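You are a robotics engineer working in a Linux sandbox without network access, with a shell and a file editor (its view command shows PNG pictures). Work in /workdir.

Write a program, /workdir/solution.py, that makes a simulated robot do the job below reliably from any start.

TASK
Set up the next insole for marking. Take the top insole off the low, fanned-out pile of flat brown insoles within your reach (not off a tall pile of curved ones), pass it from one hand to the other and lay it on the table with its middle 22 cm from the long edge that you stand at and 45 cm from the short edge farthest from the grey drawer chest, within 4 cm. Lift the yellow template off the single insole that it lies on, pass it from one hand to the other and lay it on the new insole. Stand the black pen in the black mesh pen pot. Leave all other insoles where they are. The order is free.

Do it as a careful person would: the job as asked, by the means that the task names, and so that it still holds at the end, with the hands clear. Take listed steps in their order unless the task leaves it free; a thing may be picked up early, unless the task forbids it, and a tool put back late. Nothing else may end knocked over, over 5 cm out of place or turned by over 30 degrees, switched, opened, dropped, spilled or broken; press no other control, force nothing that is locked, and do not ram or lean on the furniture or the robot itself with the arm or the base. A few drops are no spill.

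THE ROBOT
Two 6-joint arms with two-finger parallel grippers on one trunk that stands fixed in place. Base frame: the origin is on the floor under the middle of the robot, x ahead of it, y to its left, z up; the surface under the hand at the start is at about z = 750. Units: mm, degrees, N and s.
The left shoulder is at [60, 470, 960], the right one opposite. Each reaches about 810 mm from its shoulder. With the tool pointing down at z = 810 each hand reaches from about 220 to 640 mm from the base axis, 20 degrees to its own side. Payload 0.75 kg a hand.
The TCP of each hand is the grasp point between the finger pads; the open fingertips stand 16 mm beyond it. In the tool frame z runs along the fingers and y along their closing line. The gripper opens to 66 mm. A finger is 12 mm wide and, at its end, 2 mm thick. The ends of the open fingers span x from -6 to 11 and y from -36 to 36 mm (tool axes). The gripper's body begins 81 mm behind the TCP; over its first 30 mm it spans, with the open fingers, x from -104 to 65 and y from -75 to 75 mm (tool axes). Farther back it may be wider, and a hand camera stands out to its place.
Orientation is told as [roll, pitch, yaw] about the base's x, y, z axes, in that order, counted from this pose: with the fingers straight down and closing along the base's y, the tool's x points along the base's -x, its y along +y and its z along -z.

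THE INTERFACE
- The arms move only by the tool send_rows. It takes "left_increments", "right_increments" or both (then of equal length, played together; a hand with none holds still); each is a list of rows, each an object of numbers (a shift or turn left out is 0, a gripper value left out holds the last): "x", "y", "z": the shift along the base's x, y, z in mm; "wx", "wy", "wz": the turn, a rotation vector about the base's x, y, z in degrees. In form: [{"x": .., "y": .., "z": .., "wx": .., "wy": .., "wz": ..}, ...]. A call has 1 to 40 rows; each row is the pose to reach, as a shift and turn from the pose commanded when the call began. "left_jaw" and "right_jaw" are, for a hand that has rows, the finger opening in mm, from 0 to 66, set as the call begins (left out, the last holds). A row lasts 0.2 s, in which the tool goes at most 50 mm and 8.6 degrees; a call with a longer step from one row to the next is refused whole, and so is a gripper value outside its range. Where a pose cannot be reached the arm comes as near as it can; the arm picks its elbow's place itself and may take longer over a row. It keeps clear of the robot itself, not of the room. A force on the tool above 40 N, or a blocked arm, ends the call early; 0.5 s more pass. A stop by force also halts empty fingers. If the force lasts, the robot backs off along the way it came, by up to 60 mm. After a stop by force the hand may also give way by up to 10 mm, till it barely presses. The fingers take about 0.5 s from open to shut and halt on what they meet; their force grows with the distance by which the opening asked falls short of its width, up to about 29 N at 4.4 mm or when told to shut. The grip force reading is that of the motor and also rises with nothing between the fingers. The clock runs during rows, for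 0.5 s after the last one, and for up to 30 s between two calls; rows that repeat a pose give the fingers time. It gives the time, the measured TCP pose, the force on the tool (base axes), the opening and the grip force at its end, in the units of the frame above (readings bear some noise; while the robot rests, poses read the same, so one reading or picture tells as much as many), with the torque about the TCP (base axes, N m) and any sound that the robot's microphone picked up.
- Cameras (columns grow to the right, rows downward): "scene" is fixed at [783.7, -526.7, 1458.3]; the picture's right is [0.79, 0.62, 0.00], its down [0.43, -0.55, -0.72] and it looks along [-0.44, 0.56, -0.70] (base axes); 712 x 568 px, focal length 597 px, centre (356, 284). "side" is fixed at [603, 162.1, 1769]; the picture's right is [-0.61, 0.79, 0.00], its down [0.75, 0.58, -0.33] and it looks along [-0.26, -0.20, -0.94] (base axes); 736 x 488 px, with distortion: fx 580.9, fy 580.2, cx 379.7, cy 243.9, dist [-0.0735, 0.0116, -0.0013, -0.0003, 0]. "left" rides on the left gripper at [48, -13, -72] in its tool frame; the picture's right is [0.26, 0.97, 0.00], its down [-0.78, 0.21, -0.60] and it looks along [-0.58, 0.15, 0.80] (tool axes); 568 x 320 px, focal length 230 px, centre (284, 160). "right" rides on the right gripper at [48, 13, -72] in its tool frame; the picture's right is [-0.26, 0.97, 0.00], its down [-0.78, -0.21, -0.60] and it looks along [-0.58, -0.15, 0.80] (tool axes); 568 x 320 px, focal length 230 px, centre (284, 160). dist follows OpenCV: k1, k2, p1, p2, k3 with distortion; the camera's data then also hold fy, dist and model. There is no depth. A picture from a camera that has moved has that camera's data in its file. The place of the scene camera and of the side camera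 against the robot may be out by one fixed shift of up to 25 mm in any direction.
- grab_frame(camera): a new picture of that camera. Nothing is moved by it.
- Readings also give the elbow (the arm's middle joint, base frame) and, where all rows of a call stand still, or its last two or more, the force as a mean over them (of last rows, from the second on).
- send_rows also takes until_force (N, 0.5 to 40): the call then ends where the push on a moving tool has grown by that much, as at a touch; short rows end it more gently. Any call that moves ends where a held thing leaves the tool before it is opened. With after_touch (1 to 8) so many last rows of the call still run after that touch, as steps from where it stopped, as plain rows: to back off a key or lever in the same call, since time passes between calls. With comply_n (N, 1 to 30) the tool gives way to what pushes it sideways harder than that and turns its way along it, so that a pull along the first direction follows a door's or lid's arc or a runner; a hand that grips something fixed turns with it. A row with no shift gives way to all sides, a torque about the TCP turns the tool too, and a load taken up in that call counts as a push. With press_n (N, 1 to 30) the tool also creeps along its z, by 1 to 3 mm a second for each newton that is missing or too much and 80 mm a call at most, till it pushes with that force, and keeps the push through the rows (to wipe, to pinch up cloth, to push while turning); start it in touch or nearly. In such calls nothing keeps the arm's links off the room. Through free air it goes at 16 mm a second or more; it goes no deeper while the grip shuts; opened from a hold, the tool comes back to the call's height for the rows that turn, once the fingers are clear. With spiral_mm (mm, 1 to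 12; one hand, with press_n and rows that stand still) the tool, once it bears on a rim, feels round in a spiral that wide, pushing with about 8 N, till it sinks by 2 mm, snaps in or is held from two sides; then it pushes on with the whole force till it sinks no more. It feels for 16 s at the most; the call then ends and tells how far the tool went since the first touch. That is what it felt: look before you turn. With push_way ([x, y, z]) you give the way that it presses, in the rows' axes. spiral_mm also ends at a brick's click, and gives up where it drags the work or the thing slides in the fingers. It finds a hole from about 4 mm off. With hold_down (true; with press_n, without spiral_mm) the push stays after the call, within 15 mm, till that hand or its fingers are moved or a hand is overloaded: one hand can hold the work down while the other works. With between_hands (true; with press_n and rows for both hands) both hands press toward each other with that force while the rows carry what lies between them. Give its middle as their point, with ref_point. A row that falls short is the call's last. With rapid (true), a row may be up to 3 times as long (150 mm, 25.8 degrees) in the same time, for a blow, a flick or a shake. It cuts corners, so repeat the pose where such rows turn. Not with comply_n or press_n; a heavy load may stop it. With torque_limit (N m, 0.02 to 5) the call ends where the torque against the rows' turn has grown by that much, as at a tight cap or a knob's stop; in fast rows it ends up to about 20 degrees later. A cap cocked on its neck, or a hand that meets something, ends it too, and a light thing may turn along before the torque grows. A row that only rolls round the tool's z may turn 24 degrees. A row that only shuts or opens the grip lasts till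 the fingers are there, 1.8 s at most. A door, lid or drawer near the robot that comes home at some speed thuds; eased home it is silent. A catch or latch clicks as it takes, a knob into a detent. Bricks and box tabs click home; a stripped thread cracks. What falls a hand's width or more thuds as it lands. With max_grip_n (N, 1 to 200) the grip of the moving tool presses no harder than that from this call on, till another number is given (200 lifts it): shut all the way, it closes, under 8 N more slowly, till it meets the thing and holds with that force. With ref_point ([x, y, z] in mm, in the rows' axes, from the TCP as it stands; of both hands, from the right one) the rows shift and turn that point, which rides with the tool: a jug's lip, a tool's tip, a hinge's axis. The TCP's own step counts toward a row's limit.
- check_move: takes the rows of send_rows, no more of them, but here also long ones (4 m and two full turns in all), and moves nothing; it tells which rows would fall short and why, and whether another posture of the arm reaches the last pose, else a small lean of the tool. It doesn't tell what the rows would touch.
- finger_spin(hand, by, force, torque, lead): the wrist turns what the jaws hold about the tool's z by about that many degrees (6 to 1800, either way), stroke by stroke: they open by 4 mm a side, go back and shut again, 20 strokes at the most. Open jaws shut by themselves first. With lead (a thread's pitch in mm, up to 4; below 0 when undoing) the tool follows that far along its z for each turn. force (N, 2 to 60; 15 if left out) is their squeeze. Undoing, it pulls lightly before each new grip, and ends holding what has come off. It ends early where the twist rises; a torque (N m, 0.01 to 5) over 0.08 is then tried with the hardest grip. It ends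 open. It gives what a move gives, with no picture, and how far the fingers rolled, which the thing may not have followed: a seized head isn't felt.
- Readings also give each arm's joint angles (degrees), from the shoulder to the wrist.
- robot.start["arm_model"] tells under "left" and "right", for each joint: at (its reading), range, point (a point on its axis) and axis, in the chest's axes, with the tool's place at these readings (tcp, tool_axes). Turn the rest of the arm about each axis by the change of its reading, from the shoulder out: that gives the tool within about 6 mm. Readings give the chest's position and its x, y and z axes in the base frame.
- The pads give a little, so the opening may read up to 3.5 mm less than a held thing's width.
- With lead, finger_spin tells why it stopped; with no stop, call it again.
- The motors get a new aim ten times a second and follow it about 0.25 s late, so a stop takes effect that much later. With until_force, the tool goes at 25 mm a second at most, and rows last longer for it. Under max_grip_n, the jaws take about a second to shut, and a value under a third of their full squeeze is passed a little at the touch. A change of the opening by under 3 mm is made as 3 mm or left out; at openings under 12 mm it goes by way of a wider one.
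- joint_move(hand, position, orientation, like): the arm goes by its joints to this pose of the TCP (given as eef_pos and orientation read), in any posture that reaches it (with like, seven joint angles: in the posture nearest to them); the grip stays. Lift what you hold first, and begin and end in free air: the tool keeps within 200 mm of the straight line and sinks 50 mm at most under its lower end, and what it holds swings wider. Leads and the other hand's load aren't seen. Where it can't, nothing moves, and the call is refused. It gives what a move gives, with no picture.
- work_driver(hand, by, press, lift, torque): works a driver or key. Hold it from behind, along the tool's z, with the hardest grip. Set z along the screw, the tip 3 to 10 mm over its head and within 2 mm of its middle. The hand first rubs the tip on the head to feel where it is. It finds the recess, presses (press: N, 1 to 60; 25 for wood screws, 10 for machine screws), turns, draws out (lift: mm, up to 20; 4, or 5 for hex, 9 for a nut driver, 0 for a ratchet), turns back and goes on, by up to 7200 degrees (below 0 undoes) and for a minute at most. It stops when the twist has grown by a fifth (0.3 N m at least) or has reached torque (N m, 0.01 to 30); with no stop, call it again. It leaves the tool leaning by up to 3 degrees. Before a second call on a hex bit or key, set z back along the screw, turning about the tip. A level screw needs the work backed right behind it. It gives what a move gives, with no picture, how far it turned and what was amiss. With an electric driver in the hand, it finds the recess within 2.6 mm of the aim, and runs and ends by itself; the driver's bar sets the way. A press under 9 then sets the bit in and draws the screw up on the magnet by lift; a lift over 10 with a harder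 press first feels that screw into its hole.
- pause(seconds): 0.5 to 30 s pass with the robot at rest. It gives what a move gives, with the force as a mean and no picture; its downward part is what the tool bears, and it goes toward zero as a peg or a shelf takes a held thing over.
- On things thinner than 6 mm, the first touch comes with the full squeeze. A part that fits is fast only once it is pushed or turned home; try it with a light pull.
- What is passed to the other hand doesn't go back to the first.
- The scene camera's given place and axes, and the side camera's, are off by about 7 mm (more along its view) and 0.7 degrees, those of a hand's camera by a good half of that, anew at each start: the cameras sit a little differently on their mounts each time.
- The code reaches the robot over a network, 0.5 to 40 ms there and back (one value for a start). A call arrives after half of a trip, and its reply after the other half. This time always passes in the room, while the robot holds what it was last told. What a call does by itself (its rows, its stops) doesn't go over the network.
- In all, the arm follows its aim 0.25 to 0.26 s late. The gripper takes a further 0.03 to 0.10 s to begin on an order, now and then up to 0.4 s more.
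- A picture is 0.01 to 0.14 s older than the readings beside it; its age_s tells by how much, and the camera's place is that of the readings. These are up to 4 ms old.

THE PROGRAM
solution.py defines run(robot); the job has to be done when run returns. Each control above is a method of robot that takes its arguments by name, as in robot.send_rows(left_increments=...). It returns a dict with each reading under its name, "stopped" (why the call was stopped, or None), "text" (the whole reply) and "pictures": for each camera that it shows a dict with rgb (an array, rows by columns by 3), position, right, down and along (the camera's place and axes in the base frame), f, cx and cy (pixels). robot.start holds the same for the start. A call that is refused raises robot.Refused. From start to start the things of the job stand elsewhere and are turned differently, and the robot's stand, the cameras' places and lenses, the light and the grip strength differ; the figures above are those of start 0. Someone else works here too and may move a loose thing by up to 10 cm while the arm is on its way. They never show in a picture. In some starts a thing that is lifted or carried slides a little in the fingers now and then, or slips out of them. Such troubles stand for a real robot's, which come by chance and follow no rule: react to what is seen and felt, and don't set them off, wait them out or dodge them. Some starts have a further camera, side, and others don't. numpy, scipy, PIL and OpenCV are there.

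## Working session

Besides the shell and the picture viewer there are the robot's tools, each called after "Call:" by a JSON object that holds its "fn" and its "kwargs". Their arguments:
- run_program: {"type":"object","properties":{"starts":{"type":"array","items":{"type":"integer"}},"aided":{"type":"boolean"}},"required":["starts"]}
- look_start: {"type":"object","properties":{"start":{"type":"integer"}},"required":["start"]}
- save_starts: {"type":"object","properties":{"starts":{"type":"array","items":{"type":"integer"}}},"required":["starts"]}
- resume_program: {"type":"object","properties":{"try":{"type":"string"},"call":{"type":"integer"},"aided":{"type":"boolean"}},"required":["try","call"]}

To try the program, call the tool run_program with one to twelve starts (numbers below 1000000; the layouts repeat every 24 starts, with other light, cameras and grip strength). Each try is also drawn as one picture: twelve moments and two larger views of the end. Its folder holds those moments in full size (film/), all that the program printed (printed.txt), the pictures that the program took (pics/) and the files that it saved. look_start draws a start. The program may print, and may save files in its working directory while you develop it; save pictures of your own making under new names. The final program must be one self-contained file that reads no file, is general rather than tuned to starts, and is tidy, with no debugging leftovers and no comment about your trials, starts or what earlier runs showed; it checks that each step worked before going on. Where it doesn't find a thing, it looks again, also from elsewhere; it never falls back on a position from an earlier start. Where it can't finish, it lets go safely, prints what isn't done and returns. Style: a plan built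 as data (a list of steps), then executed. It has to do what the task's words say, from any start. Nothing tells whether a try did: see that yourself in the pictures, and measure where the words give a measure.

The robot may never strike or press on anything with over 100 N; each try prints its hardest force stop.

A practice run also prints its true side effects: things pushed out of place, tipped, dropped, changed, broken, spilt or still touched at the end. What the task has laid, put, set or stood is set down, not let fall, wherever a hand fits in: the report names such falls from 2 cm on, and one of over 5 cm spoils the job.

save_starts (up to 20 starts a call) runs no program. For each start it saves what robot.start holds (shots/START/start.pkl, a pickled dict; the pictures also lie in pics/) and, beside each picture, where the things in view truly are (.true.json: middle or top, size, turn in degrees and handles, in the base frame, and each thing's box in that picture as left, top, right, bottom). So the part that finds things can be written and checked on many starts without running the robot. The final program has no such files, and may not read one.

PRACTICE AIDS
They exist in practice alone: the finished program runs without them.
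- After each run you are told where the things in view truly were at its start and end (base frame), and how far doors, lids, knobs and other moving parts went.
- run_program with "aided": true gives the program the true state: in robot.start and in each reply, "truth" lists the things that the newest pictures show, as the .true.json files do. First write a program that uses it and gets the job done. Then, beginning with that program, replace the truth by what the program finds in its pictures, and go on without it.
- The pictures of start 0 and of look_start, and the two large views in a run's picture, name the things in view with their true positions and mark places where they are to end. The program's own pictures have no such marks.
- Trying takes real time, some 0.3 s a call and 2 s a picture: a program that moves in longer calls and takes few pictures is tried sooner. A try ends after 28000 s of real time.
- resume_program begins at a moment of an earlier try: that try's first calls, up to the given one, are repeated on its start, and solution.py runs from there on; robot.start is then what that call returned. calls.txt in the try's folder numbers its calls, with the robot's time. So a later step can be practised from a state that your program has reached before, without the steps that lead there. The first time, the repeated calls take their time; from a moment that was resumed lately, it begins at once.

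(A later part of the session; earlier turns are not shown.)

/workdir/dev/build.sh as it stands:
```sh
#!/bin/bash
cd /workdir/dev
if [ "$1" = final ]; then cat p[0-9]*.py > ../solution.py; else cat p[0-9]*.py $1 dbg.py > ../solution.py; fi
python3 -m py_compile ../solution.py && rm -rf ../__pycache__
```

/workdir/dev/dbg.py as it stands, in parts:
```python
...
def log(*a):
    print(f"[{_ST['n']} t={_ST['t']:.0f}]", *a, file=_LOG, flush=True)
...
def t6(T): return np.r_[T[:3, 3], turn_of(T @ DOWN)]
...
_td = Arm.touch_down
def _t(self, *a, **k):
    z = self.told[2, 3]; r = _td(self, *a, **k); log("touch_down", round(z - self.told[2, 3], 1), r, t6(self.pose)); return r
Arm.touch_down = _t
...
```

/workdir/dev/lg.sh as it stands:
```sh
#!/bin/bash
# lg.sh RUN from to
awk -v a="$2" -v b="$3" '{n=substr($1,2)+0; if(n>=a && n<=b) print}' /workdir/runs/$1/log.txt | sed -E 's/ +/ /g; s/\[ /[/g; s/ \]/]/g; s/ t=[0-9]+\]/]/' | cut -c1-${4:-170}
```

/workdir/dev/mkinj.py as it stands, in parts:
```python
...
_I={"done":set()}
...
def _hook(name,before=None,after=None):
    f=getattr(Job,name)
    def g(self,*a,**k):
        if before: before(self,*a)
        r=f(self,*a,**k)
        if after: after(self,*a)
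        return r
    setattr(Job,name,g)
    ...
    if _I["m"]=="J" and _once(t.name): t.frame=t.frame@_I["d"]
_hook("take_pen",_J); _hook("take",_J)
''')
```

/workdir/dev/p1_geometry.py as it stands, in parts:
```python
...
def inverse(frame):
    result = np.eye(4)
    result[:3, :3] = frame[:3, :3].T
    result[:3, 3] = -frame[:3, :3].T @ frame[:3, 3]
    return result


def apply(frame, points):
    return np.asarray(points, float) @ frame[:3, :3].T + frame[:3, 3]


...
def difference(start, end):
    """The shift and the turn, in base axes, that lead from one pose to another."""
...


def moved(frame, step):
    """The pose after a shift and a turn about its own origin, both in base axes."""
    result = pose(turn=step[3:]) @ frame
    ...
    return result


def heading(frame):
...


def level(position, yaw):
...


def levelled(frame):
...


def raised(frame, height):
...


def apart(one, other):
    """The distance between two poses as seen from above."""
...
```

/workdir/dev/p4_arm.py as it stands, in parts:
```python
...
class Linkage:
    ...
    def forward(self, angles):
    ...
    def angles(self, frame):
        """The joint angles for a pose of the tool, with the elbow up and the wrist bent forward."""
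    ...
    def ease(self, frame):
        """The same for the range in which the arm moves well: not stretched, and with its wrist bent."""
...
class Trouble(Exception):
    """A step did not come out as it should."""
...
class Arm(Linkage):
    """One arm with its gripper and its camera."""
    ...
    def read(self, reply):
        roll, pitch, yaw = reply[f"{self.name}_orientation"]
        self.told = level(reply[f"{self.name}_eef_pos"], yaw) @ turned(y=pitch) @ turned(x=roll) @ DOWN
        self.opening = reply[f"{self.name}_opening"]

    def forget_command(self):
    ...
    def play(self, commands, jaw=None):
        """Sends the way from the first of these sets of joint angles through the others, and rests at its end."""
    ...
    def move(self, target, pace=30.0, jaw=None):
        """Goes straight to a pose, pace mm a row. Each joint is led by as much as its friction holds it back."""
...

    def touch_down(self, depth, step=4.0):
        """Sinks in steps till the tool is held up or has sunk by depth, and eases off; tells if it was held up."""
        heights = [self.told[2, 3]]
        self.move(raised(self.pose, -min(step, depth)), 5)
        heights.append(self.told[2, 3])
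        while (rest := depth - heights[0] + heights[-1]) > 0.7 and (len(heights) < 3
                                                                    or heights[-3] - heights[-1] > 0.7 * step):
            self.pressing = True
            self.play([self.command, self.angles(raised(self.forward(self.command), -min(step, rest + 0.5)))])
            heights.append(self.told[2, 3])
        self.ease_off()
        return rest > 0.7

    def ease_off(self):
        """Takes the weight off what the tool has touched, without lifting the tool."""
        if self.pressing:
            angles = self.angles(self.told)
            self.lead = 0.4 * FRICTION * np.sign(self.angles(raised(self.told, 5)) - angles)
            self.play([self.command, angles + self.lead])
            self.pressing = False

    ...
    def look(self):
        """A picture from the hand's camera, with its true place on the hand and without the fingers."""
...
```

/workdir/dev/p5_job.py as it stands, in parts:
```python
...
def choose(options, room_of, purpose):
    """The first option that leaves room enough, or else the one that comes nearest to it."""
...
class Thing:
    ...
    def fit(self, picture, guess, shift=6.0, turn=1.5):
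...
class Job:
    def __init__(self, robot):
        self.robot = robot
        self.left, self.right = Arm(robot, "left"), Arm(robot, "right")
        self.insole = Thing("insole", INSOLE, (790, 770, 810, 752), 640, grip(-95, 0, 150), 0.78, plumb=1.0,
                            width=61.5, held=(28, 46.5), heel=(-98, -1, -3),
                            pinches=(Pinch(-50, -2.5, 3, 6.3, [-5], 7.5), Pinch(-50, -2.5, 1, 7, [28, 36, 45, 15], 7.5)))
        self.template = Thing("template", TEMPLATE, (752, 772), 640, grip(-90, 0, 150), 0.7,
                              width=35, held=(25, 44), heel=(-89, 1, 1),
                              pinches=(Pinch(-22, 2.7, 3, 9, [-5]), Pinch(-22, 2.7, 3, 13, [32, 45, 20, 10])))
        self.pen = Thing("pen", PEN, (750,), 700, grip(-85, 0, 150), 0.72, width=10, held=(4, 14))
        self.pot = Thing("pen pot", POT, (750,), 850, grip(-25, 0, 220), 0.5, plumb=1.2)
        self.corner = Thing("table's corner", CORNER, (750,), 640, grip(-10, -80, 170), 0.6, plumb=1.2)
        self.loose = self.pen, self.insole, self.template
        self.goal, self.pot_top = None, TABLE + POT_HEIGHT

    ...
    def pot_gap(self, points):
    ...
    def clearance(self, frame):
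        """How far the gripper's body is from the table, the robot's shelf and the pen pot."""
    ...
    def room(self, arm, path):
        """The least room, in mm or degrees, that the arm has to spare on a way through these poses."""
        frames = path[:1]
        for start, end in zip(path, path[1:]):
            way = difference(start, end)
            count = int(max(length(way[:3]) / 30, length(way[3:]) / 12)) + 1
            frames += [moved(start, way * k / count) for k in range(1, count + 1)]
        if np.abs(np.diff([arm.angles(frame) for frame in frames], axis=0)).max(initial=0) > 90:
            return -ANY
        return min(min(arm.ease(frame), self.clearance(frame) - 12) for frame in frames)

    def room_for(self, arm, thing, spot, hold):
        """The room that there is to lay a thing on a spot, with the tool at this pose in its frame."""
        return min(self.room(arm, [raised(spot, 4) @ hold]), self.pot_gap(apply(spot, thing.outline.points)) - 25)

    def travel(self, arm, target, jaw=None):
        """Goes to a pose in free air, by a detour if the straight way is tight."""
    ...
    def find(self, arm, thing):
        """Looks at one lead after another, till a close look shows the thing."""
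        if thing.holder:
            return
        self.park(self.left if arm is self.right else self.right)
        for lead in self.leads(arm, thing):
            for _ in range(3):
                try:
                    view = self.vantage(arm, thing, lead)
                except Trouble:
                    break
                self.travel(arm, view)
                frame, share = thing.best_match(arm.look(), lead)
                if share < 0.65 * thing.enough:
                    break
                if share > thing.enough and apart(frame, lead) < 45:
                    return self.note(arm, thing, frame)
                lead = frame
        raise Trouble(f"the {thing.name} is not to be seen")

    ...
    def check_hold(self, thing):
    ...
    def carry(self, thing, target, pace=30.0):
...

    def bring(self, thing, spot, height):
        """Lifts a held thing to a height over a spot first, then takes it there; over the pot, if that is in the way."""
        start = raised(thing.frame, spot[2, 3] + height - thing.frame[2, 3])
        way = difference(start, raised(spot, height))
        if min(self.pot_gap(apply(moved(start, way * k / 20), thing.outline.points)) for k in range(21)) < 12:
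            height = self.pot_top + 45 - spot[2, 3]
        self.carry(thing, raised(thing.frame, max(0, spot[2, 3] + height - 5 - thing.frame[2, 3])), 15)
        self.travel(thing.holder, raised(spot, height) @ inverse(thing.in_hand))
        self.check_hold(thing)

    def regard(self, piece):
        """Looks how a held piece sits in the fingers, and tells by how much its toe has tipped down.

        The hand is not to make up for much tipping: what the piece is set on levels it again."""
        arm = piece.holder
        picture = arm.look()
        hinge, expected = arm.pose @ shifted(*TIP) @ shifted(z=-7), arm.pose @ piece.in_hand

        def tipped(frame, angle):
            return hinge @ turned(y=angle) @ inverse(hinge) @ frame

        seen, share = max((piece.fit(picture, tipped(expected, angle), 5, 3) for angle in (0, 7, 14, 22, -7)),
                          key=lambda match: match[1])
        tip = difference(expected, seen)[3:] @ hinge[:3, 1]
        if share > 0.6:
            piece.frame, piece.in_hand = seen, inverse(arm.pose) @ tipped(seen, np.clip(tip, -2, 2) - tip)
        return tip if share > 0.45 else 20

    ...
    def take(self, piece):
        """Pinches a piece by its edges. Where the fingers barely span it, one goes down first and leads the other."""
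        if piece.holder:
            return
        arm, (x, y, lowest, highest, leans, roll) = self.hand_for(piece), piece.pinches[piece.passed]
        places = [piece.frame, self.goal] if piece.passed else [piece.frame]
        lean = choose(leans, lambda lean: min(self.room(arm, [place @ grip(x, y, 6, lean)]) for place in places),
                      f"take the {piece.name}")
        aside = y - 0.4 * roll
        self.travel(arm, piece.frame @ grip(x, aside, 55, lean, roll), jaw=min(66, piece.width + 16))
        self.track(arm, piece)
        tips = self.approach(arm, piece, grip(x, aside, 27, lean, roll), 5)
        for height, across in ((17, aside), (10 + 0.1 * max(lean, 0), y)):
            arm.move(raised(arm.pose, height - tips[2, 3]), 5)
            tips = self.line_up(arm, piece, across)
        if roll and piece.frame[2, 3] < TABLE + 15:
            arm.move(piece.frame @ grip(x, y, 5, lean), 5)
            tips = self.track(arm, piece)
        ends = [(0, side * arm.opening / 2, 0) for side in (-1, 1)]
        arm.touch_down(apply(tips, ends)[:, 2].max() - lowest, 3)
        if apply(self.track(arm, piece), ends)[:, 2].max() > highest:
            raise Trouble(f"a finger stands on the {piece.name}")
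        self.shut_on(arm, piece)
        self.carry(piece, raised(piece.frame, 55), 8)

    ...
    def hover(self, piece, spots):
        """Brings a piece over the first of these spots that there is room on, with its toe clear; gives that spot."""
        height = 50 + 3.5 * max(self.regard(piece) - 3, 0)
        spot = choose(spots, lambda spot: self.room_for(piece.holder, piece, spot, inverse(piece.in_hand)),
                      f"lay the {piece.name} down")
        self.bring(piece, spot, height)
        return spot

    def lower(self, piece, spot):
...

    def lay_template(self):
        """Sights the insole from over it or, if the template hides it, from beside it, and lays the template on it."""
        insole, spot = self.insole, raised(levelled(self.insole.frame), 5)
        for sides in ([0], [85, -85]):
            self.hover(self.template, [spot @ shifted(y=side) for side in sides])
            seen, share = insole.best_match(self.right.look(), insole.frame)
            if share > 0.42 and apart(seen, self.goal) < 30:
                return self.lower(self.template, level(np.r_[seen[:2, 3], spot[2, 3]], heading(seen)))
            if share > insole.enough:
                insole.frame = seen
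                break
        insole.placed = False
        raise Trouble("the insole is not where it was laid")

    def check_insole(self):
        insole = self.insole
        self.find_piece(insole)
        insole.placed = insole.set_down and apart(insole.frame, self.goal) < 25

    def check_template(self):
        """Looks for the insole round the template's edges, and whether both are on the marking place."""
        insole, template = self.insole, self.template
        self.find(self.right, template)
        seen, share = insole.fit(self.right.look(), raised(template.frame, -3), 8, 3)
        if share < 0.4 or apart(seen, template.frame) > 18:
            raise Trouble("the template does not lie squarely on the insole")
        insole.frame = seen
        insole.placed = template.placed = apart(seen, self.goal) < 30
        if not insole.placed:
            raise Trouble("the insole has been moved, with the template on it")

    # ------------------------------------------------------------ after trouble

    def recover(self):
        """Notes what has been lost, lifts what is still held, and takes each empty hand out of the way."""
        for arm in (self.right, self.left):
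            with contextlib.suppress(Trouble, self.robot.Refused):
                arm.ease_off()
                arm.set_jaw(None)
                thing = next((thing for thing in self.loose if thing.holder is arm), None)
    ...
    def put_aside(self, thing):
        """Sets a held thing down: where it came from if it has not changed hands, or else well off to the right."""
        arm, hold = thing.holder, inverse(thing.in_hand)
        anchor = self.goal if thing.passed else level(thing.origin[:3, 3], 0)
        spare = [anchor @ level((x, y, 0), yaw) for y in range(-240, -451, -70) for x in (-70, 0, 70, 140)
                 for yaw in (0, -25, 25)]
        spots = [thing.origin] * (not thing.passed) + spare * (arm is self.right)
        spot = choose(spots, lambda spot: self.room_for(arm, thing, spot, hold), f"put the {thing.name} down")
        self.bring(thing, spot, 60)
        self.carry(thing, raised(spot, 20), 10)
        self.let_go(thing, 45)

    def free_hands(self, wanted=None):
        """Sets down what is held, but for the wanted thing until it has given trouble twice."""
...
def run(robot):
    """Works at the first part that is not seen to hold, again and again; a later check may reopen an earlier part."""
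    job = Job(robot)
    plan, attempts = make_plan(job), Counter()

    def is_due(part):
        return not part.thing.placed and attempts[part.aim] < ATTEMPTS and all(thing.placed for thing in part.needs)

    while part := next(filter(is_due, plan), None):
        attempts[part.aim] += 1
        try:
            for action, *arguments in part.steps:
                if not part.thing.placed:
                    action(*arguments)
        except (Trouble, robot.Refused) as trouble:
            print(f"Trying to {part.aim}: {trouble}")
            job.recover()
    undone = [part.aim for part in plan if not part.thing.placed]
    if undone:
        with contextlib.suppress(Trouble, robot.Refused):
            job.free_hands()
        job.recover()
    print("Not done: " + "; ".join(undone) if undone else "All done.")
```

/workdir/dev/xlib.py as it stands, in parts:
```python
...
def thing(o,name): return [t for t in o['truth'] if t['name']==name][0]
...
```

```bash
cd /workdir/dev && python3 - <<'E'
s=open('p5_job.py').read()
a=s.index('    def lay_template('); b=s.index('    def check_insole(')
s=s[:a]+'''    def lay_template(self):
        """Held by its heel, the template leaves the insole in view for a last look; held elsewhere, it hides it."""
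        insole, template = self.insole, self.template
        spot = self.hover(template, [raised(levelled(insole.frame), 5)])
        if inverse(template.in_hand)[0, 3] < -65:
            seen, share = insole.fit(self.right.look(), insole.frame, 10, 2)
            insole.placed = share > 0.4 and apart(seen, insole.frame) < 25
            if not insole.placed:
                raise Trouble("the insole is not where it was laid")
            spot = level(np.r_[seen[:2, 3], spot[2, 3]], heading(seen))
        self.lower(template, spot)

'''+s[b:]
a=s.index('    def check_template('); b=s.index('    # ------------------------------------------------------------ after trouble')
s=s[:a]+'''    def check_template(self):
        """Looks for the insole round the template's edges, and whether both are on the marking place."""
        insole, template = self.insole, self.template
        self.find(self.right, template)
        seen, share = insole.fit(self.right.look(), raised(template.frame, -3), 8, 3)
        covered = share > 0.4 and apart(seen, template.frame) < 18
        insole.placed = template.placed = covered and apart(seen, self.goal) < 30
        if not covered:
            raise Trouble("the template does not lie squarely on the insole")
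        insole.frame = seen
        if not insole.placed:
            raise Trouble("the insole has been moved, with the template on it")

'''+s[b:]
s=s.replace("min(arm.ease(frame), self.clearance(frame) - 12)","min(arm.ease(frame), 2 * (self.clearance(frame) - 12))")
s=s.replace("height = self.pot_top + 45 - spot[2, 3]","height = self.pot_top + 25 - spot[2, 3]")
s=s.replace("places = [piece.frame, self.goal] if piece.passed else [piece.frame]","places = [piece.frame, self.goal, raised(self.goal, 200)] if piece.passed else [piece.frame]")
s=s.replace('''    def room_for(self, arm, thing, spot, hold):
        """The room that there is to lay a thing on a spot, with the tool at this pose in its frame."""
        return min(self.room(arm, [raised(spot, 4) @ hold]), self.pot_gap(apply(spot, thing.outline.points)) - 25)
''','''    def room_for(self, thing, spot, gap=25):
        """The room that there is to lay a held thing on a spot, leaving this gap to the pen pot."""
        return min(self.room(thing.holder, [raised(spot, 4) @ inverse(thing.in_hand)]),
                   self.pot_gap(apply(spot, thing.outline.points)) - gap)
''')
s=s.replace('''        spot = choose(spots, lambda spot: self.room_for(piece.holder, piece, spot, inverse(piece.in_hand)),
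                      f"lay the {piece.name} down")''','''        spot = choose(spots, lambda spot: self.room_for(piece, spot), f"lay the {piece.name} down")''')
s=s.replace('''        arm, hold = thing.holder, inverse(thing.in_hand)
        anchor''','''        anchor''')
s=s.replace("spare * (arm is self.right)","spare * (thing.holder is self.right)")
s=s.replace("self.room_for(arm, thing, spot, hold), f\"put","self.room_for(thing, spot, 75), f\"put")
open('p5_job.py','w').write(s)
E
python3 mkinj.py 1:B,-40,70,-10 2:C,-30,60,10 3:B,-20,-80,20 6:B,-70,0,0 7:B,-30,50,15 11:F,0,0,0 13:B,20,-50,-20 14:C,0,-60,15 && ./build.sh inj.py
```

```text
(no output)
```

Call:
{"fn": "run_program", "kwargs": {"starts": [1,2,3,6,7,11,13,14], "aided": true}}

```text
start 1: the program ran to its end; ended at 369 s after 252 calls; force stops 0; side effects: none; picture: runs/027_start1/film.png
truly, at the start (base frame, mm): right insole middle [460.0, 211.0, 796.0], turned 0.0 degrees; table marking spot top [550.0, -70.0, 750.0], turned -90.0 degrees; left marking template middle [365.0, 75.0, 759.0], turned -5.0 degrees; pen middle [374.0, -142.0, 755.0], turned -63.0 degrees; pen pot middle [554.0, -266.0, 799.0], turned -175.0 degrees; left insole middle [401.0, 97.0, 755.0], turned -3.0 degrees; left insole middle [460.0, 214.0, 790.0], turned 0.0 degrees; left insole middle [460.0, 219.0, 784.0], turned 0.0 degrees; left insole middle [460.0, 226.0, 778.0], turned 0.0 degrees; left insole middle [460.0, 233.0, 773.0], turned 0.0 degrees; left insole middle [460.0, 240.0, 767.0], turned 0.0 degrees; left insole middle [460.0, 247.0, 761.0], turned 0.0 degrees; left insole middle [460.0, 254.0, 756.0], turned 0.0 degrees
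truly, at the end (base frame, mm): right insole middle [529.0, -108.0, 756.0], turned 8.0 degrees; table marking spot top [550.0, -70.0, 750.0], turned -90.0 degrees; left marking template middle [528.0, -104.0, 760.0], turned 9.0 degrees; pen middle [561.0, -272.0, 816.0], turned -19.0 degrees; pen pot middle [554.0, -266.0, 799.0], turned -175.0 degrees; left insole middle [401.0, 91.0, 755.0], turned 0.0 degrees; wedge insole middle [726.0, -32.0, 790.0], turned -100.0 degrees; wedge insole middle [737.0, -38.0, 812.0], turned -102.0 degrees; wedge insole middle [733.0, -31.0, 797.0], turned -101.0 degrees; left insole middle [460.0, 217.0, 790.0], turned -1.0 degrees; wedge insole middle [750.0, -41.0, 835.0], turned -103.0 degrees; wedge insole middle [744.0, -36.0, 820.0], turned -101.0 degrees; wedge insole middle [722.0, -21.0, 774.0], turned -98.0 degrees; wedge insole middle [740.0, -34.0, 805.0], turned -98.0 degrees; left insole middle [460.0, 220.0, 784.0], turned 0.0 degrees; left insole middle [460.0, 226.0, 779.0], turned 0.0 degrees
truly, parts that move: tally counter count key slides from 0 (shut) to 4 (open) mm: -0 at the start, -0 to -0 on the way, -0 at the end; tally counter clear key slides from 0 (shut) to 4 (open) mm: -0 at the start, -0 to -0 on the way, -0 at the end
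MODE ('B', -40.0, 70.0, -10.0)
Trying to lay the template on the insole: the insole is not where it was laid
All done.
calls 252 pics 75 t 368.3

start 2: the program ran to its end; ended at 456 s after 319 calls; force stops 0; side effects: none; picture: runs/027_start2/film.png
truly, at the start (base frame, mm): right insole middle [410.0, 261.0, 796.0], turned 0.0 degrees; table marking spot top [500.0, -20.0, 750.0], turned -90.0 degrees; left marking template middle [315.0, 125.0, 759.0], turned -5.0 degrees; pen middle [324.0, -92.0, 755.0], turned -63.0 degrees; pen pot middle [554.0, -214.0, 799.0], turned -69.0 degrees; left insole middle [351.0, 147.0, 755.0], turned -3.0 degrees; left insole middle [410.0, 264.0, 790.0], turned 0.0 degrees; left insole middle [410.0, 269.0, 784.0], turned 0.0 degrees; left insole middle [410.0, 276.0, 778.0], turned 0.0 degrees; left insole middle [410.0, 283.0, 773.0], turned 0.0 degrees; left insole middle [410.0, 290.0, 767.0], turned 0.0 degrees; left insole middle [410.0, 297.0, 761.0], turned 0.0 degrees; left insole middle [410.0, 304.0, 756.0], turned 0.0 degrees
truly, at the end (base frame, mm): right insole middle [475.0, -52.0, 756.0], turned 6.0 degrees; table marking spot top [500.0, -20.0, 750.0], turned -90.0 degrees; left marking template middle [476.0, -56.0, 760.0], turned 6.0 degrees; pen middle [562.0, -218.0, 816.0], turned -3.0 degrees; pen pot middle [554.0, -214.0, 799.0], turned -69.0 degrees; left insole middle [350.0, 141.0, 755.0], turned -1.0 degrees; left insole middle [410.0, 267.0, 790.0], turned -1.0 degrees; left insole middle [410.0, 270.0, 784.0], turned 0.0 degrees; left insole middle [410.0, 277.0, 779.0], turned 0.0 degrees; left insole middle [410.0, 284.0, 773.0], turned 0.0 degrees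; left insole middle [410.0, 290.0, 767.0], turned 0.0 degrees; left insole middle [410.0, 297.0, 761.0], turned 0.0 degrees; left insole middle [410.0, 304.0, 756.0], turned 0.0 degrees; wedge insole middle [676.0, 18.0, 790.0], turned -100.0 degrees; wedge insole middle [687.0, 12.0, 812.0], turned -102.0 degrees; wedge insole middle [683.0, 19.0, 797.0], turned -101.0 degrees
MODE ('C', -30.0, 60.0, 10.0)
Trying to lay the template on the insole: the insole has been moved, with the template on it
Trying to lay the insole on the marking place: the right arm was stopped: stopped in row 8 (right hand): the held thing left the tool; the commanded pose is now the measured one
All done.
calls 319 pics 97 t 455.6

start 3: the program ran to its end; ended at 373 s after 250 calls; force stops 0; side effects: none; picture: runs/027_start3/film.png
truly, at the start (base frame, mm): right insole middle [410.0, 261.0, 796.0], turned 0.0 degrees; table marking spot top [500.0, -20.0, 750.0], turned -90.0 degrees; left marking template middle [315.0, 125.0, 759.0], turned -5.0 degrees; pen middle [324.0, -92.0, 755.0], turned -63.0 degrees; pen pot middle [486.0, -268.0, 799.0], turned 95.0 degrees; left insole middle [351.0, 147.0, 755.0], turned -3.0 degrees; left insole middle [410.0, 264.0, 790.0], turned 0.0 degrees; left insole middle [410.0, 269.0, 784.0], turned 0.0 degrees; left insole middle [410.0, 276.0, 778.0], turned 0.0 degrees; left insole middle [410.0, 283.0, 773.0], turned 0.0 degrees; left insole middle [410.0, 290.0, 767.0], turned 0.0 degrees; left insole middle [410.0, 297.0, 761.0], turned 0.0 degrees; left insole middle [410.0, 304.0, 756.0], turned 0.0 degrees
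truly, at the end (base frame, mm): right insole middle [481.0, -46.0, 756.0], turned 4.0 degrees; table marking spot top [500.0, -20.0, 750.0], turned -90.0 degrees; left marking template middle [484.0, -40.0, 760.0], turned 5.0 degrees; pen middle [493.0, -274.0, 816.0], turned -11.0 degrees; pen pot middle [486.0, -268.0, 799.0], turned 95.0 degrees; left insole middle [351.0, 141.0, 755.0], turned -2.0 degrees; left insole middle [410.0, 267.0, 790.0], turned -1.0 degrees; left insole middle [410.0, 270.0, 784.0], turned 0.0 degrees; left insole middle [410.0, 277.0, 779.0], turned 0.0 degrees; left insole middle [410.0, 283.0, 773.0], turned 0.0 degrees; left insole middle [410.0, 290.0, 767.0], turned 0.0 degrees; left insole middle [410.0, 297.0, 761.0], turned 0.0 degrees; left insole middle [410.0, 304.0, 756.0], turned 0.0 degrees; wedge insole middle [676.0, 18.0, 790.0], turned -100.0 degrees; wedge insole middle [687.0, 12.0, 812.0], turned -102.0 degrees; wedge insole middle [683.0, 19.0, 797.0], turned -101.0 degrees
truly, parts that move: tally counter count key slides from 0 (shut) to 4 (open) mm: -0 at the start, -0 to -0 on the way, -0 at the end; tally counter clear key slides from 0 (shut) to 4 (open) mm: -0 at the start, -0 to -0 on the way, -0 at the end
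MODE ('B', -20.0, -80.0, 20.0)
Trying to lay the template on the insole: the insole is not where it was laid
All done.
calls 250 pics 74 t 372.3

start 6: the program ran to its end; ended at 374 s after 258 calls; force stops 0; side effects: none; picture: runs/027_start6/film.png
truly, at the start (base frame, mm): right insole middle [460.0, 261.0, 796.0], turned 0.0 degrees; table marking spot top [550.0, -20.0, 750.0], turned -90.0 degrees; left marking template middle [365.0, 125.0, 759.0], turned -5.0 degrees; pen middle [374.0, -92.0, 755.0], turned -63.0 degrees; pen pot middle [566.0, -165.0, 799.0], turned -8.0 degrees; left insole middle [401.0, 147.0, 755.0], turned -3.0 degrees; left insole middle [460.0, 264.0, 790.0], turned 0.0 degrees; left insole middle [460.0, 269.0, 784.0], turned 0.0 degrees; left insole middle [460.0, 276.0, 778.0], turned 0.0 degrees; left insole middle [460.0, 283.0, 773.0], turned 0.0 degrees; left insole middle [460.0, 290.0, 767.0], turned 0.0 degrees; left insole middle [460.0, 297.0, 761.0], turned 0.0 degrees; left insole middle [460.0, 304.0, 756.0], turned 0.0 degrees
truly, at the end (base frame, mm): right insole middle [529.0, -51.0, 756.0], turned 9.0 degrees; table marking spot top [550.0, -20.0, 750.0], turned -90.0 degrees; left marking template middle [531.0, -55.0, 760.0], turned 8.0 degrees; pen middle [573.0, -161.0, 816.0], turned 9.0 degrees; pen pot middle [566.0, -165.0, 799.0], turned -8.0 degrees; left insole middle [400.0, 140.0, 755.0], turned -2.0 degrees; left insole middle [460.0, 266.0, 790.0], turned -1.0 degrees; left insole middle [460.0, 270.0, 784.0], turned 0.0 degrees; left insole middle [460.0, 276.0, 779.0], turned 0.0 degrees; left insole middle [460.0, 283.0, 773.0], turned 0.0 degrees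; left insole middle [460.0, 290.0, 767.0], turned 0.0 degrees; left insole middle [460.0, 297.0, 761.0], turned 0.0 degrees; left insole middle [460.0, 304.0, 756.0], turned 0.0 degrees; wedge insole middle [726.0, 18.0, 790.0], turned -100.0 degrees; wedge insole middle [737.0, 12.0, 812.0], turned -102.0 degrees; wedge insole middle [733.0, 19.0, 797.0], turned -101.0 degrees
MODE ('B', -70.0, 0.0, 0.0)
Trying to lay the template on the insole: the insole is not where it was laid
All done.
calls 258 pics 79 t 373.2

start 7: the program ran to its end; ended at 374 s after 253 calls; force stops 0; side effects: none; picture: runs/027_start7/film.png
truly, at the start (base frame, mm): right insole middle [510.0, 261.0, 796.0], turned 0.0 degrees; table marking spot top [600.0, -20.0, 750.0], turned -90.0 degrees; left marking template middle [415.0, 125.0, 759.0], turned -5.0 degrees; pen middle [424.0, -92.0, 755.0], turned -63.0 degrees; pen pot middle [637.0, -217.0, 799.0], turned -39.0 degrees; left insole middle [451.0, 147.0, 755.0], turned -3.0 degrees; left insole middle [510.0, 264.0, 790.0], turned 0.0 degrees; left insole middle [510.0, 269.0, 784.0], turned 0.0 degrees; left insole middle [510.0, 276.0, 778.0], turned 0.0 degrees; left insole middle [510.0, 283.0, 773.0], turned 0.0 degrees; left insole middle [510.0, 290.0, 767.0], turned 0.0 degrees; left insole middle [510.0, 297.0, 761.0], turned 0.0 degrees; left insole middle [510.0, 304.0, 756.0], turned 0.0 degrees
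truly, at the end (base frame, mm): right insole middle [577.0, -44.0, 756.0], turned 7.0 degrees; table marking spot top [600.0, -20.0, 750.0], turned -90.0 degrees; left marking template middle [582.0, -43.0, 761.0], turned 7.0 degrees; pen middle [644.0, -217.0, 815.0], turned -7.0 degrees; pen pot middle [637.0, -217.0, 799.0], turned -39.0 degrees; left insole middle [451.0, 141.0, 755.0], turned -1.0 degrees; left insole middle [510.0, 268.0, 790.0], turned -1.0 degrees; left insole middle [510.0, 270.0, 784.0], turned 0.0 degrees; left insole middle [510.0, 277.0, 779.0], turned 0.0 degrees; left insole middle [510.0, 284.0, 773.0], turned 0.0 degrees; left insole middle [510.0, 290.0, 767.0], turned 0.0 degrees; wedge insole middle [776.0, 18.0, 790.0], turned -100.0 degrees; wedge insole middle [787.0, 12.0, 812.0], turned -102.0 degrees; left insole middle [510.0, 297.0, 761.0], turned 0.0 degrees; left insole middle [510.0, 304.0, 756.0], turned 0.0 degrees; wedge insole middle [783.0, 19.0, 797.0], turned -101.0 degrees
MODE ('B', -30.0, 50.0, 15.0)
Trying to lay the template on the insole: the insole is not where it was laid
All done.
calls 253 pics 77 t 372.8

start 11: the program ran to its end; ended at 300 s after 199 calls; force stops 0; side effects: none; picture: runs/027_start11/film.png
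truly, at the start (base frame, mm): right insole middle [510.0, 161.0, 796.0], turned 0.0 degrees; table marking spot top [600.0, -120.0, 750.0], turned -90.0 degrees; left marking template middle [415.0, 25.0, 759.0], turned -5.0 degrees; pen middle [424.0, -192.0, 755.0], turned -63.0 degrees; pen pot middle [556.0, -324.0, 799.0], turned -87.0 degrees; left insole middle [451.0, 47.0, 755.0], turned -3.0 degrees; left insole middle [510.0, 164.0, 790.0], turned 0.0 degrees; left insole middle [510.0, 169.0, 784.0], turned 0.0 degrees; left insole middle [510.0, 176.0, 778.0], turned 0.0 degrees; left insole middle [510.0, 183.0, 773.0], turned 0.0 degrees; left insole middle [510.0, 190.0, 767.0], turned 0.0 degrees; left insole middle [510.0, 197.0, 761.0], turned 0.0 degrees; left insole middle [510.0, 204.0, 756.0], turned 0.0 degrees
truly, at the end (base frame, mm): right insole middle [565.0, -170.0, 756.0], turned 10.0 degrees; table marking spot top [600.0, -120.0, 750.0], turned -90.0 degrees; left marking template middle [568.0, -164.0, 760.0], turned 10.0 degrees; pen middle [563.0, -328.0, 815.0], turned -25.0 degrees; pen pot middle [556.0, -324.0, 799.0], turned -87.0 degrees; left insole middle [454.0, 36.0, 755.0], turned 0.0 degrees; wedge insole middle [776.0, -82.0, 790.0], turned -100.0 degrees; wedge insole middle [787.0, -88.0, 812.0], turned -102.0 degrees; wedge insole middle [783.0, -81.0, 797.0], turned -101.0 degrees; wedge insole middle [794.0, -86.0, 820.0], turned -101.0 degrees; wedge insole middle [800.0, -91.0, 835.0], turned -103.0 degrees; wedge insole middle [772.0, -71.0, 774.0], turned -98.0 degrees; wedge insole middle [790.0, -84.0, 805.0], turned -98.0 degrees; wedge insole middle [780.0, -79.0, 782.0], turned -96.0 degrees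; wedge insole middle [802.0, -94.0, 828.0], turned -100.0 degrees; paper slip middle [775.0, -210.0, 751.0], its own corners [[738.0, -185.0, 750.0], [738.0, -235.0, 750.0], [812.0, -235.0, 750.0], [812.0, -185.0, 750.0]], 100% lying open
MODE ('F', 0.0, 0.0, 0.0)
Trying to lay the template on the insole: injected slip
All done.
calls 199 pics 59 t 299.4

start 13: the program ran to its end; ended at 310 s after 205 calls; force stops 1, the hardest at 44 N; side effects: insole held is still touched; picture: runs/027_start13/film.png
truly, at the start (base frame, mm): right insole middle [410.0, 261.0, 796.0], turned 0.0 degrees; table marking spot top [500.0, -20.0, 750.0], turned -90.0 degrees; left marking template middle [315.0, 125.0, 759.0], turned -5.0 degrees; pen middle [324.0, -92.0, 755.0], turned -63.0 degrees; pen pot middle [490.0, -174.0, 799.0], turned -145.0 degrees; left insole middle [351.0, 147.0, 755.0], turned -3.0 degrees; left insole middle [410.0, 264.0, 790.0], turned 0.0 degrees; left insole middle [410.0, 269.0, 784.0], turned 0.0 degrees; left insole middle [410.0, 276.0, 778.0], turned 0.0 degrees; left insole middle [410.0, 283.0, 773.0], turned 0.0 degrees; left insole middle [410.0, 290.0, 767.0], turned 0.0 degrees; left insole middle [410.0, 297.0, 761.0], turned 0.0 degrees; left insole middle [410.0, 304.0, 756.0], turned 0.0 degrees; wedge insole middle [687.0, 12.0, 812.0], turned -102.0 degrees; wedge insole middle [700.0, 9.0, 835.0], turned -103.0 degrees; wedge insole middle [694.0, 14.0, 820.0], turned -101.0 degrees
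truly, at the end (base frame, mm): right insole middle [405.0, -330.0, 803.0], turned -19.0 degrees; table marking spot top [500.0, -20.0, 750.0], turned -90.0 degrees; left marking template middle [315.0, 125.0, 759.0], turned -5.0 degrees; pen middle [497.0, -179.0, 816.0], turned -4.0 degrees; pen pot middle [490.0, -174.0, 799.0], turned -145.0 degrees; left insole middle [410.0, 268.0, 790.0], turned 0.0 degrees; left insole middle [410.0, 270.0, 784.0], turned 0.0 degrees; left insole middle [410.0, 277.0, 779.0], turned 0.0 degrees; left insole middle [410.0, 284.0, 773.0], turned 0.0 degrees; left insole middle [410.0, 290.0, 767.0], turned 0.0 degrees; left insole middle [410.0, 297.0, 761.0], turned 0.0 degrees; left insole middle [410.0, 304.0, 756.0], turned 0.0 degrees; left insole middle [351.0, 147.0, 755.0], turned -3.0 degrees; paper slip middle [675.0, -110.0, 751.0], its own corners [[638.0, -85.0, 750.0], [638.0, -135.0, 750.0], [712.0, -135.0, 750.0], [712.0, -85.0, 750.0]], 100% lying open
MODE ('B', 20.0, -50.0, -20.0)
Trying to lay the insole on the marking place: there is no way to lay the insole down
Trying to lay the insole on the marking place: there is no way to lay the insole down
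Trying to lay the insole on the marking place: there is no way to lay the insole down
Trying to lay the insole on the marking place: there is no way to lay the insole down
Trying to lay the insole on the marking place: there is no way to lay the insole down
Trying to lay the insole on the marking place: there is no way to lay the insole down
Not done: lay the insole on the marking place; lay the template on the insole
calls 205 pics 55 t 309.6

start 14: the program ran to its end; ended at 349 s after 215 calls; force stops 0; side effects: none; picture: runs/027_start14/film.png
truly, at the start (base frame, mm): right insole middle [560.0, 261.0, 796.0], turned 0.0 degrees; table marking spot top [650.0, -20.0, 750.0], turned -90.0 degrees; left marking template middle [465.0, 125.0, 759.0], turned -5.0 degrees; pen middle [474.0, -92.0, 755.0], turned -63.0 degrees; pen pot middle [597.0, -224.0, 799.0], turned -122.0 degrees
truly, at the end (base frame, mm): right insole middle [609.0, -104.0, 756.0], turned 16.0 degrees; table marking spot top [650.0, -20.0, 750.0], turned -90.0 degrees; left marking template middle [614.0, -104.0, 762.0], turned 14.0 degrees; pen middle [621.0, -224.0, 825.0], turned -3.0 degrees; pen pot middle [597.0, -224.0, 799.0], turned -122.0 degrees; left insole middle [560.0, 267.0, 790.0], turned -1.0 degrees; left insole middle [560.0, 270.0, 784.0], turned 0.0 degrees; left insole middle [560.0, 277.0, 779.0], turned 0.0 degrees; left insole middle [560.0, 283.0, 773.0], turned 0.0 degrees; left insole middle [560.0, 290.0, 767.0], turned 0.0 degrees; left insole middle [560.0, 297.0, 761.0], turned 0.0 degrees; left insole middle [560.0, 304.0, 756.0], turned 0.0 degrees; left insole middle [502.0, 140.0, 755.0], turned -2.0 degrees
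MODE ('C', 0.0, -60.0, 15.0)
Trying to lay the template on the insole: the insole has been moved, with the template on it
Trying to lay the insole on the marking place: there is no way to take the template
Trying to lay the insole on the marking place: there is no way to take the template
Trying to lay the insole on the marking place: there is no way to take the template
Trying to lay the insole on the marking place: there is no way to take the template
Trying to lay the insole on the marking place: there is no way to take the template
Not done: lay the insole on the marking place; lay the template on the insole
calls 215 pics 61 t 349.0
```

```bash
cd /workdir/dev && f() { grep -v "fit tpl\|fit ins\|q=0.[012]\|TROUBLE\| rel\|jaw None" | sed 's/ pen(.*//' | cut -c1-150; }; n=$(grep "!! stopped" ../runs/027_start13/log.txt | head -1 | sed -E 's/\[([0-9]+).*/\1/'); ./lg.sh 027_start13 $((n-9)) $((n+12)) 400 | f; grep -c put_aside ../runs/027_start13/log.txt
```

```text
[192] l jaw 66 -> 65.9 0.0 moved [-0. 0. 0.1 0. -0. 0.]
[192] == put_aside insole
[193] r move 0 -> [353.9 -310.4 828.5 -4.9 -36.3 -19.3] err [0.3 0.2 0.7 0.1 -0.1 0.] F [2.4, 1.3, -7.8] op 38.5
[194] r move 9 -> [347.5 -315.4 828.1 -5. -36.9 -19.8] err [-0.5 -2. -1.4 -0.5 0.3 0.3] F [8.9, 8.4, -9.0] op 38.5
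[195] r move 39 -> [347.5 -315.4 788.1 -5. -36.9 -19.8] err [-3.4 -1.2 -4.7 -0.7 0.9 0.2] F [-6.1, -6.6, 7.4] op 38.5
[195] == let_go insole 
[196] r move 4 -> [344.1 -316.6 779.3 -5.7 -36.2 -19.3] err [0.9 0.4 -0.4 0.1 -0.2 -0.3] F [-6.0, -7.3, 7.9] op 38.5
[201] !! stopped stopped in row 2 (right hand): the force on the tool passed its limit at 44 N (the readings are from after the stop); the commanded p
[201] TEXT t: 301.1 | left_eef_pos: [318.8, 401.8, 1013.8] | left_orientation: [-2.0, -0.8, -12.2] | left_force: [1.0, -0.5, -0.7] | left_torque: [0.0
[201] == recover
[203] r move 47 -> [345.3 -315.9 815.6 -5.6 -37.2 -19.6] err [-0. 1.5 -0.7 0.3 0.4 0.] F [2.2, 1.3, -9.8] op 38.5
[205] l jaw 66 -> 65.9 0.0 moved [0. 0. 0. 0. 0. 0.]
3
```

```bash
cd /workdir/dev && sed -n 195,203p ../runs/027_start13/calls.txt | cut -c1-260; grep TEXT ../runs/027_start13/log.txt | cut -c1-400; grep -h "touch_down" -B3 ../runs/027_start13/log.txt | grep -A3 "let_go insole" | cut -c1-170; python3 - <<'E'
import glob,re
# forces at the end of let_go touch-downs
for r in sorted(glob.glob('/workdir/runs/02[4567]_*')):
    L=open(r+'/log.txt').read()
    if 'passed its limit' in L: print(r)
E
ls ../runs/027_start13; grep -l "force stops [1-9]" ../runs/*/*.txt | head
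```

```text
195 294.3 s send_rows
196 295.6 s send_rows
197 296.8 s send_rows
198 297.9 s send_rows
199 299.0 s send_rows
200 300.2 s send_rows
201 301.1 s send_rows
202 303.2 s send_rows
203 305.3 s send_rows
[201 t=301] TEXT t: 301.1 | left_eef_pos: [318.8, 401.8, 1013.8] | left_orientation: [-2.0, -0.8, -12.2] | left_force: [1.0, -0.5, -0.7] | left_torque: [0.04, 0.03, -0.01] | left_opening: 65.9 | left_grasp_force: 0.1 | left_joint angles: [13.3, -17.0, 0.0, 116.8, 2.0, 79.5, 0.7] | left_elbow: [29.9, 476.9, 1263.8] | right_eef_pos: [3
[102 t=164] == let_go insole 
[103 t=166] r move 4 -> [ 324.8 -264.6  776.6  -18.4  -42.4  -42.7] err [ 0.3 -0.  -0.3  0.   0.   0.1] F [-6.2, -8.8, 6.3] op 37.4
[108 t=171] touch_down 11.9 True [ 324.9 -264.3  768.5  -18.   -42.8  -43.6]
--
--
[151 t=232] == let_go insole 
[152 t=233] r move 4 -> [ 344.8 -316.9  780.9   -6.3  -35.2  -19.3] err [-0.1  0.5  0.6  0.   0.   0.1] F [-5.8, -5.3, 6.8] op 38.9
[158 t=240] touch_down 15.6 True [ 347.  -315.1  768.9   -5.7  -35.7  -19.8]
--
/workdir/runs/027_start13
calls.txt
film
film.png
fits.pkl
log.txt
pics
printed.txt
solution.py
```

```bash
cd /workdir/dev && python3 - <<'E'
s=open('p5_job.py').read()
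s=s.replace("places = [piece.frame, self.goal, raised(self.goal, 200)] if piece.passed else [piece.frame]","places = [piece.frame, self.goal] if piece.passed else [piece.frame]")
s=s.replace("[32, 45, 20, 10]","[45, 32, 20, 10]")
a=s.index('    def bring('); b=s.index('    def regard(')
s=s[:a]+'''    def bring(self, thing, spot, height):
        """Lifts a held thing to a height over a spot first, then takes it there; over the pot if that is in the way."""
        start, end = raised(thing.frame, spot[2, 3] + height - thing.frame[2, 3]), raised(spot, height)
        way = [moved(start, difference(start, end) * k / 20) for k in range(21)]
        blocked = [k for k, frame in enumerate(way) if self.pot_gap(apply(frame, thing.outline.points)) < 12]
        rise = self.pot_top + 25 - end[2, 3] if blocked else 0
        self.carry(thing, raised(thing.frame, max(0, end[2, 3] + rise - 5 - thing.frame[2, 3])), 15)
        for stop in [raised(way[min(k + 2, 20)], rise) for k in blocked[-1:]] + [end]:
            self.travel(thing.holder, stop @ inverse(thing.in_hand))
            self.check_hold(thing)

'''+s[b:]
s=s.replace('''    if undone:
        with contextlib.suppress(Trouble, robot.Refused):
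            job.free_hands()
        job.recover()
''','''    for _ in range(3):
        if any(thing.holder for thing in job.loose):
            with contextlib.suppress(Trouble, robot.Refused):
                job.free_hands()
            job.recover()
''')
open('p5_job.py','w').write(s)
s=open('p4_arm.py').read()
a=s.index('    def touch_down('); b=s.index('    def ease_off(')
s=s[:a]+'''    def touch_down(self, depth, step=4.0):
        """Sinks in steps till the tool is held up or has sunk by depth, and eases off; tells if it was held up."""
        heights = [self.told[2, 3]]
        self.move(raised(self.pose, -min(step, depth)), 5)
        heights.append(self.told[2, 3])
        unloaded = self.upthrust
        while (rest := depth - heights[0] + heights[-1]) > 0.7:
            if self.upthrust > unloaded + 16 or len(heights) > 2 and heights[-3] - heights[-1] < 0.7 * step:
                break
            self.pressing = True
            self.play([self.command, self.angles(raised(self.forward(self.command), -min(step, rest + 0.5)))])
            heights.append(self.told[2, 3])
        self.ease_off()
        return rest > 0.7

'''+s[b:]
s=s.replace('''        self.opening = reply[f"{self.name}_opening"]
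''','''        self.opening, self.upthrust = reply[f"{self.name}_opening"], reply[f"{self.name}_force"][2]
''')
open('p4_arm.py','w').write(s)
s=open('dbg.py').read()
s=s.replace('''    z = self.told[2, 3]; r = _td(self, *a, **k); log("touch_down", round(z - self.told[2, 3], 1), r, t6(self.pose)); return r''','''    z = self.told[2, 3]; _ST["fz"] = []; r = _td(self, *a, **k); log("touch_down", round(z - self.told[2, 3], 1), r, t6(self.pose), "steps", " ".join("%.1f/%.0f" % (z - a, b) for a, b in _ST["fz"])); return r
_rd = Arm.read
def _r(self, reply): _rd(self, reply); _ST.setdefault("fz", []).append((self.told[2, 3], self.upthrust))
Arm.read = _r''')
open('dbg.py','w').write(s)
s=open('mkinj.py').read()
s=s.replace('''_hook("take_pen",_J)''','''def _K(self,*a):
    if _I["m"]=="K": raise Trouble("injected: no pot")
_hook("stand_pen",_K)
def _L(self,piece,*a):
    if (_I["m"],piece.name) in (("L","insole"),("M","template")) and _I.setdefault("n",0)<2: _I["n"]+=1; raise Trouble("injected: no hand-over")
_hook("present",None,_L)
_hook("take_pen",_J)''')
open('mkinj.py','w').write(s)
E
python3 mkinj.py 14:C,-30,-20,15 13:B,20,-50,-20 15:K,0,0,0 16:L,0,0,0 19:M,0,0,0 22:B,-30,-40,15 && ./build.sh inj.py
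```

```text
(no output)
```

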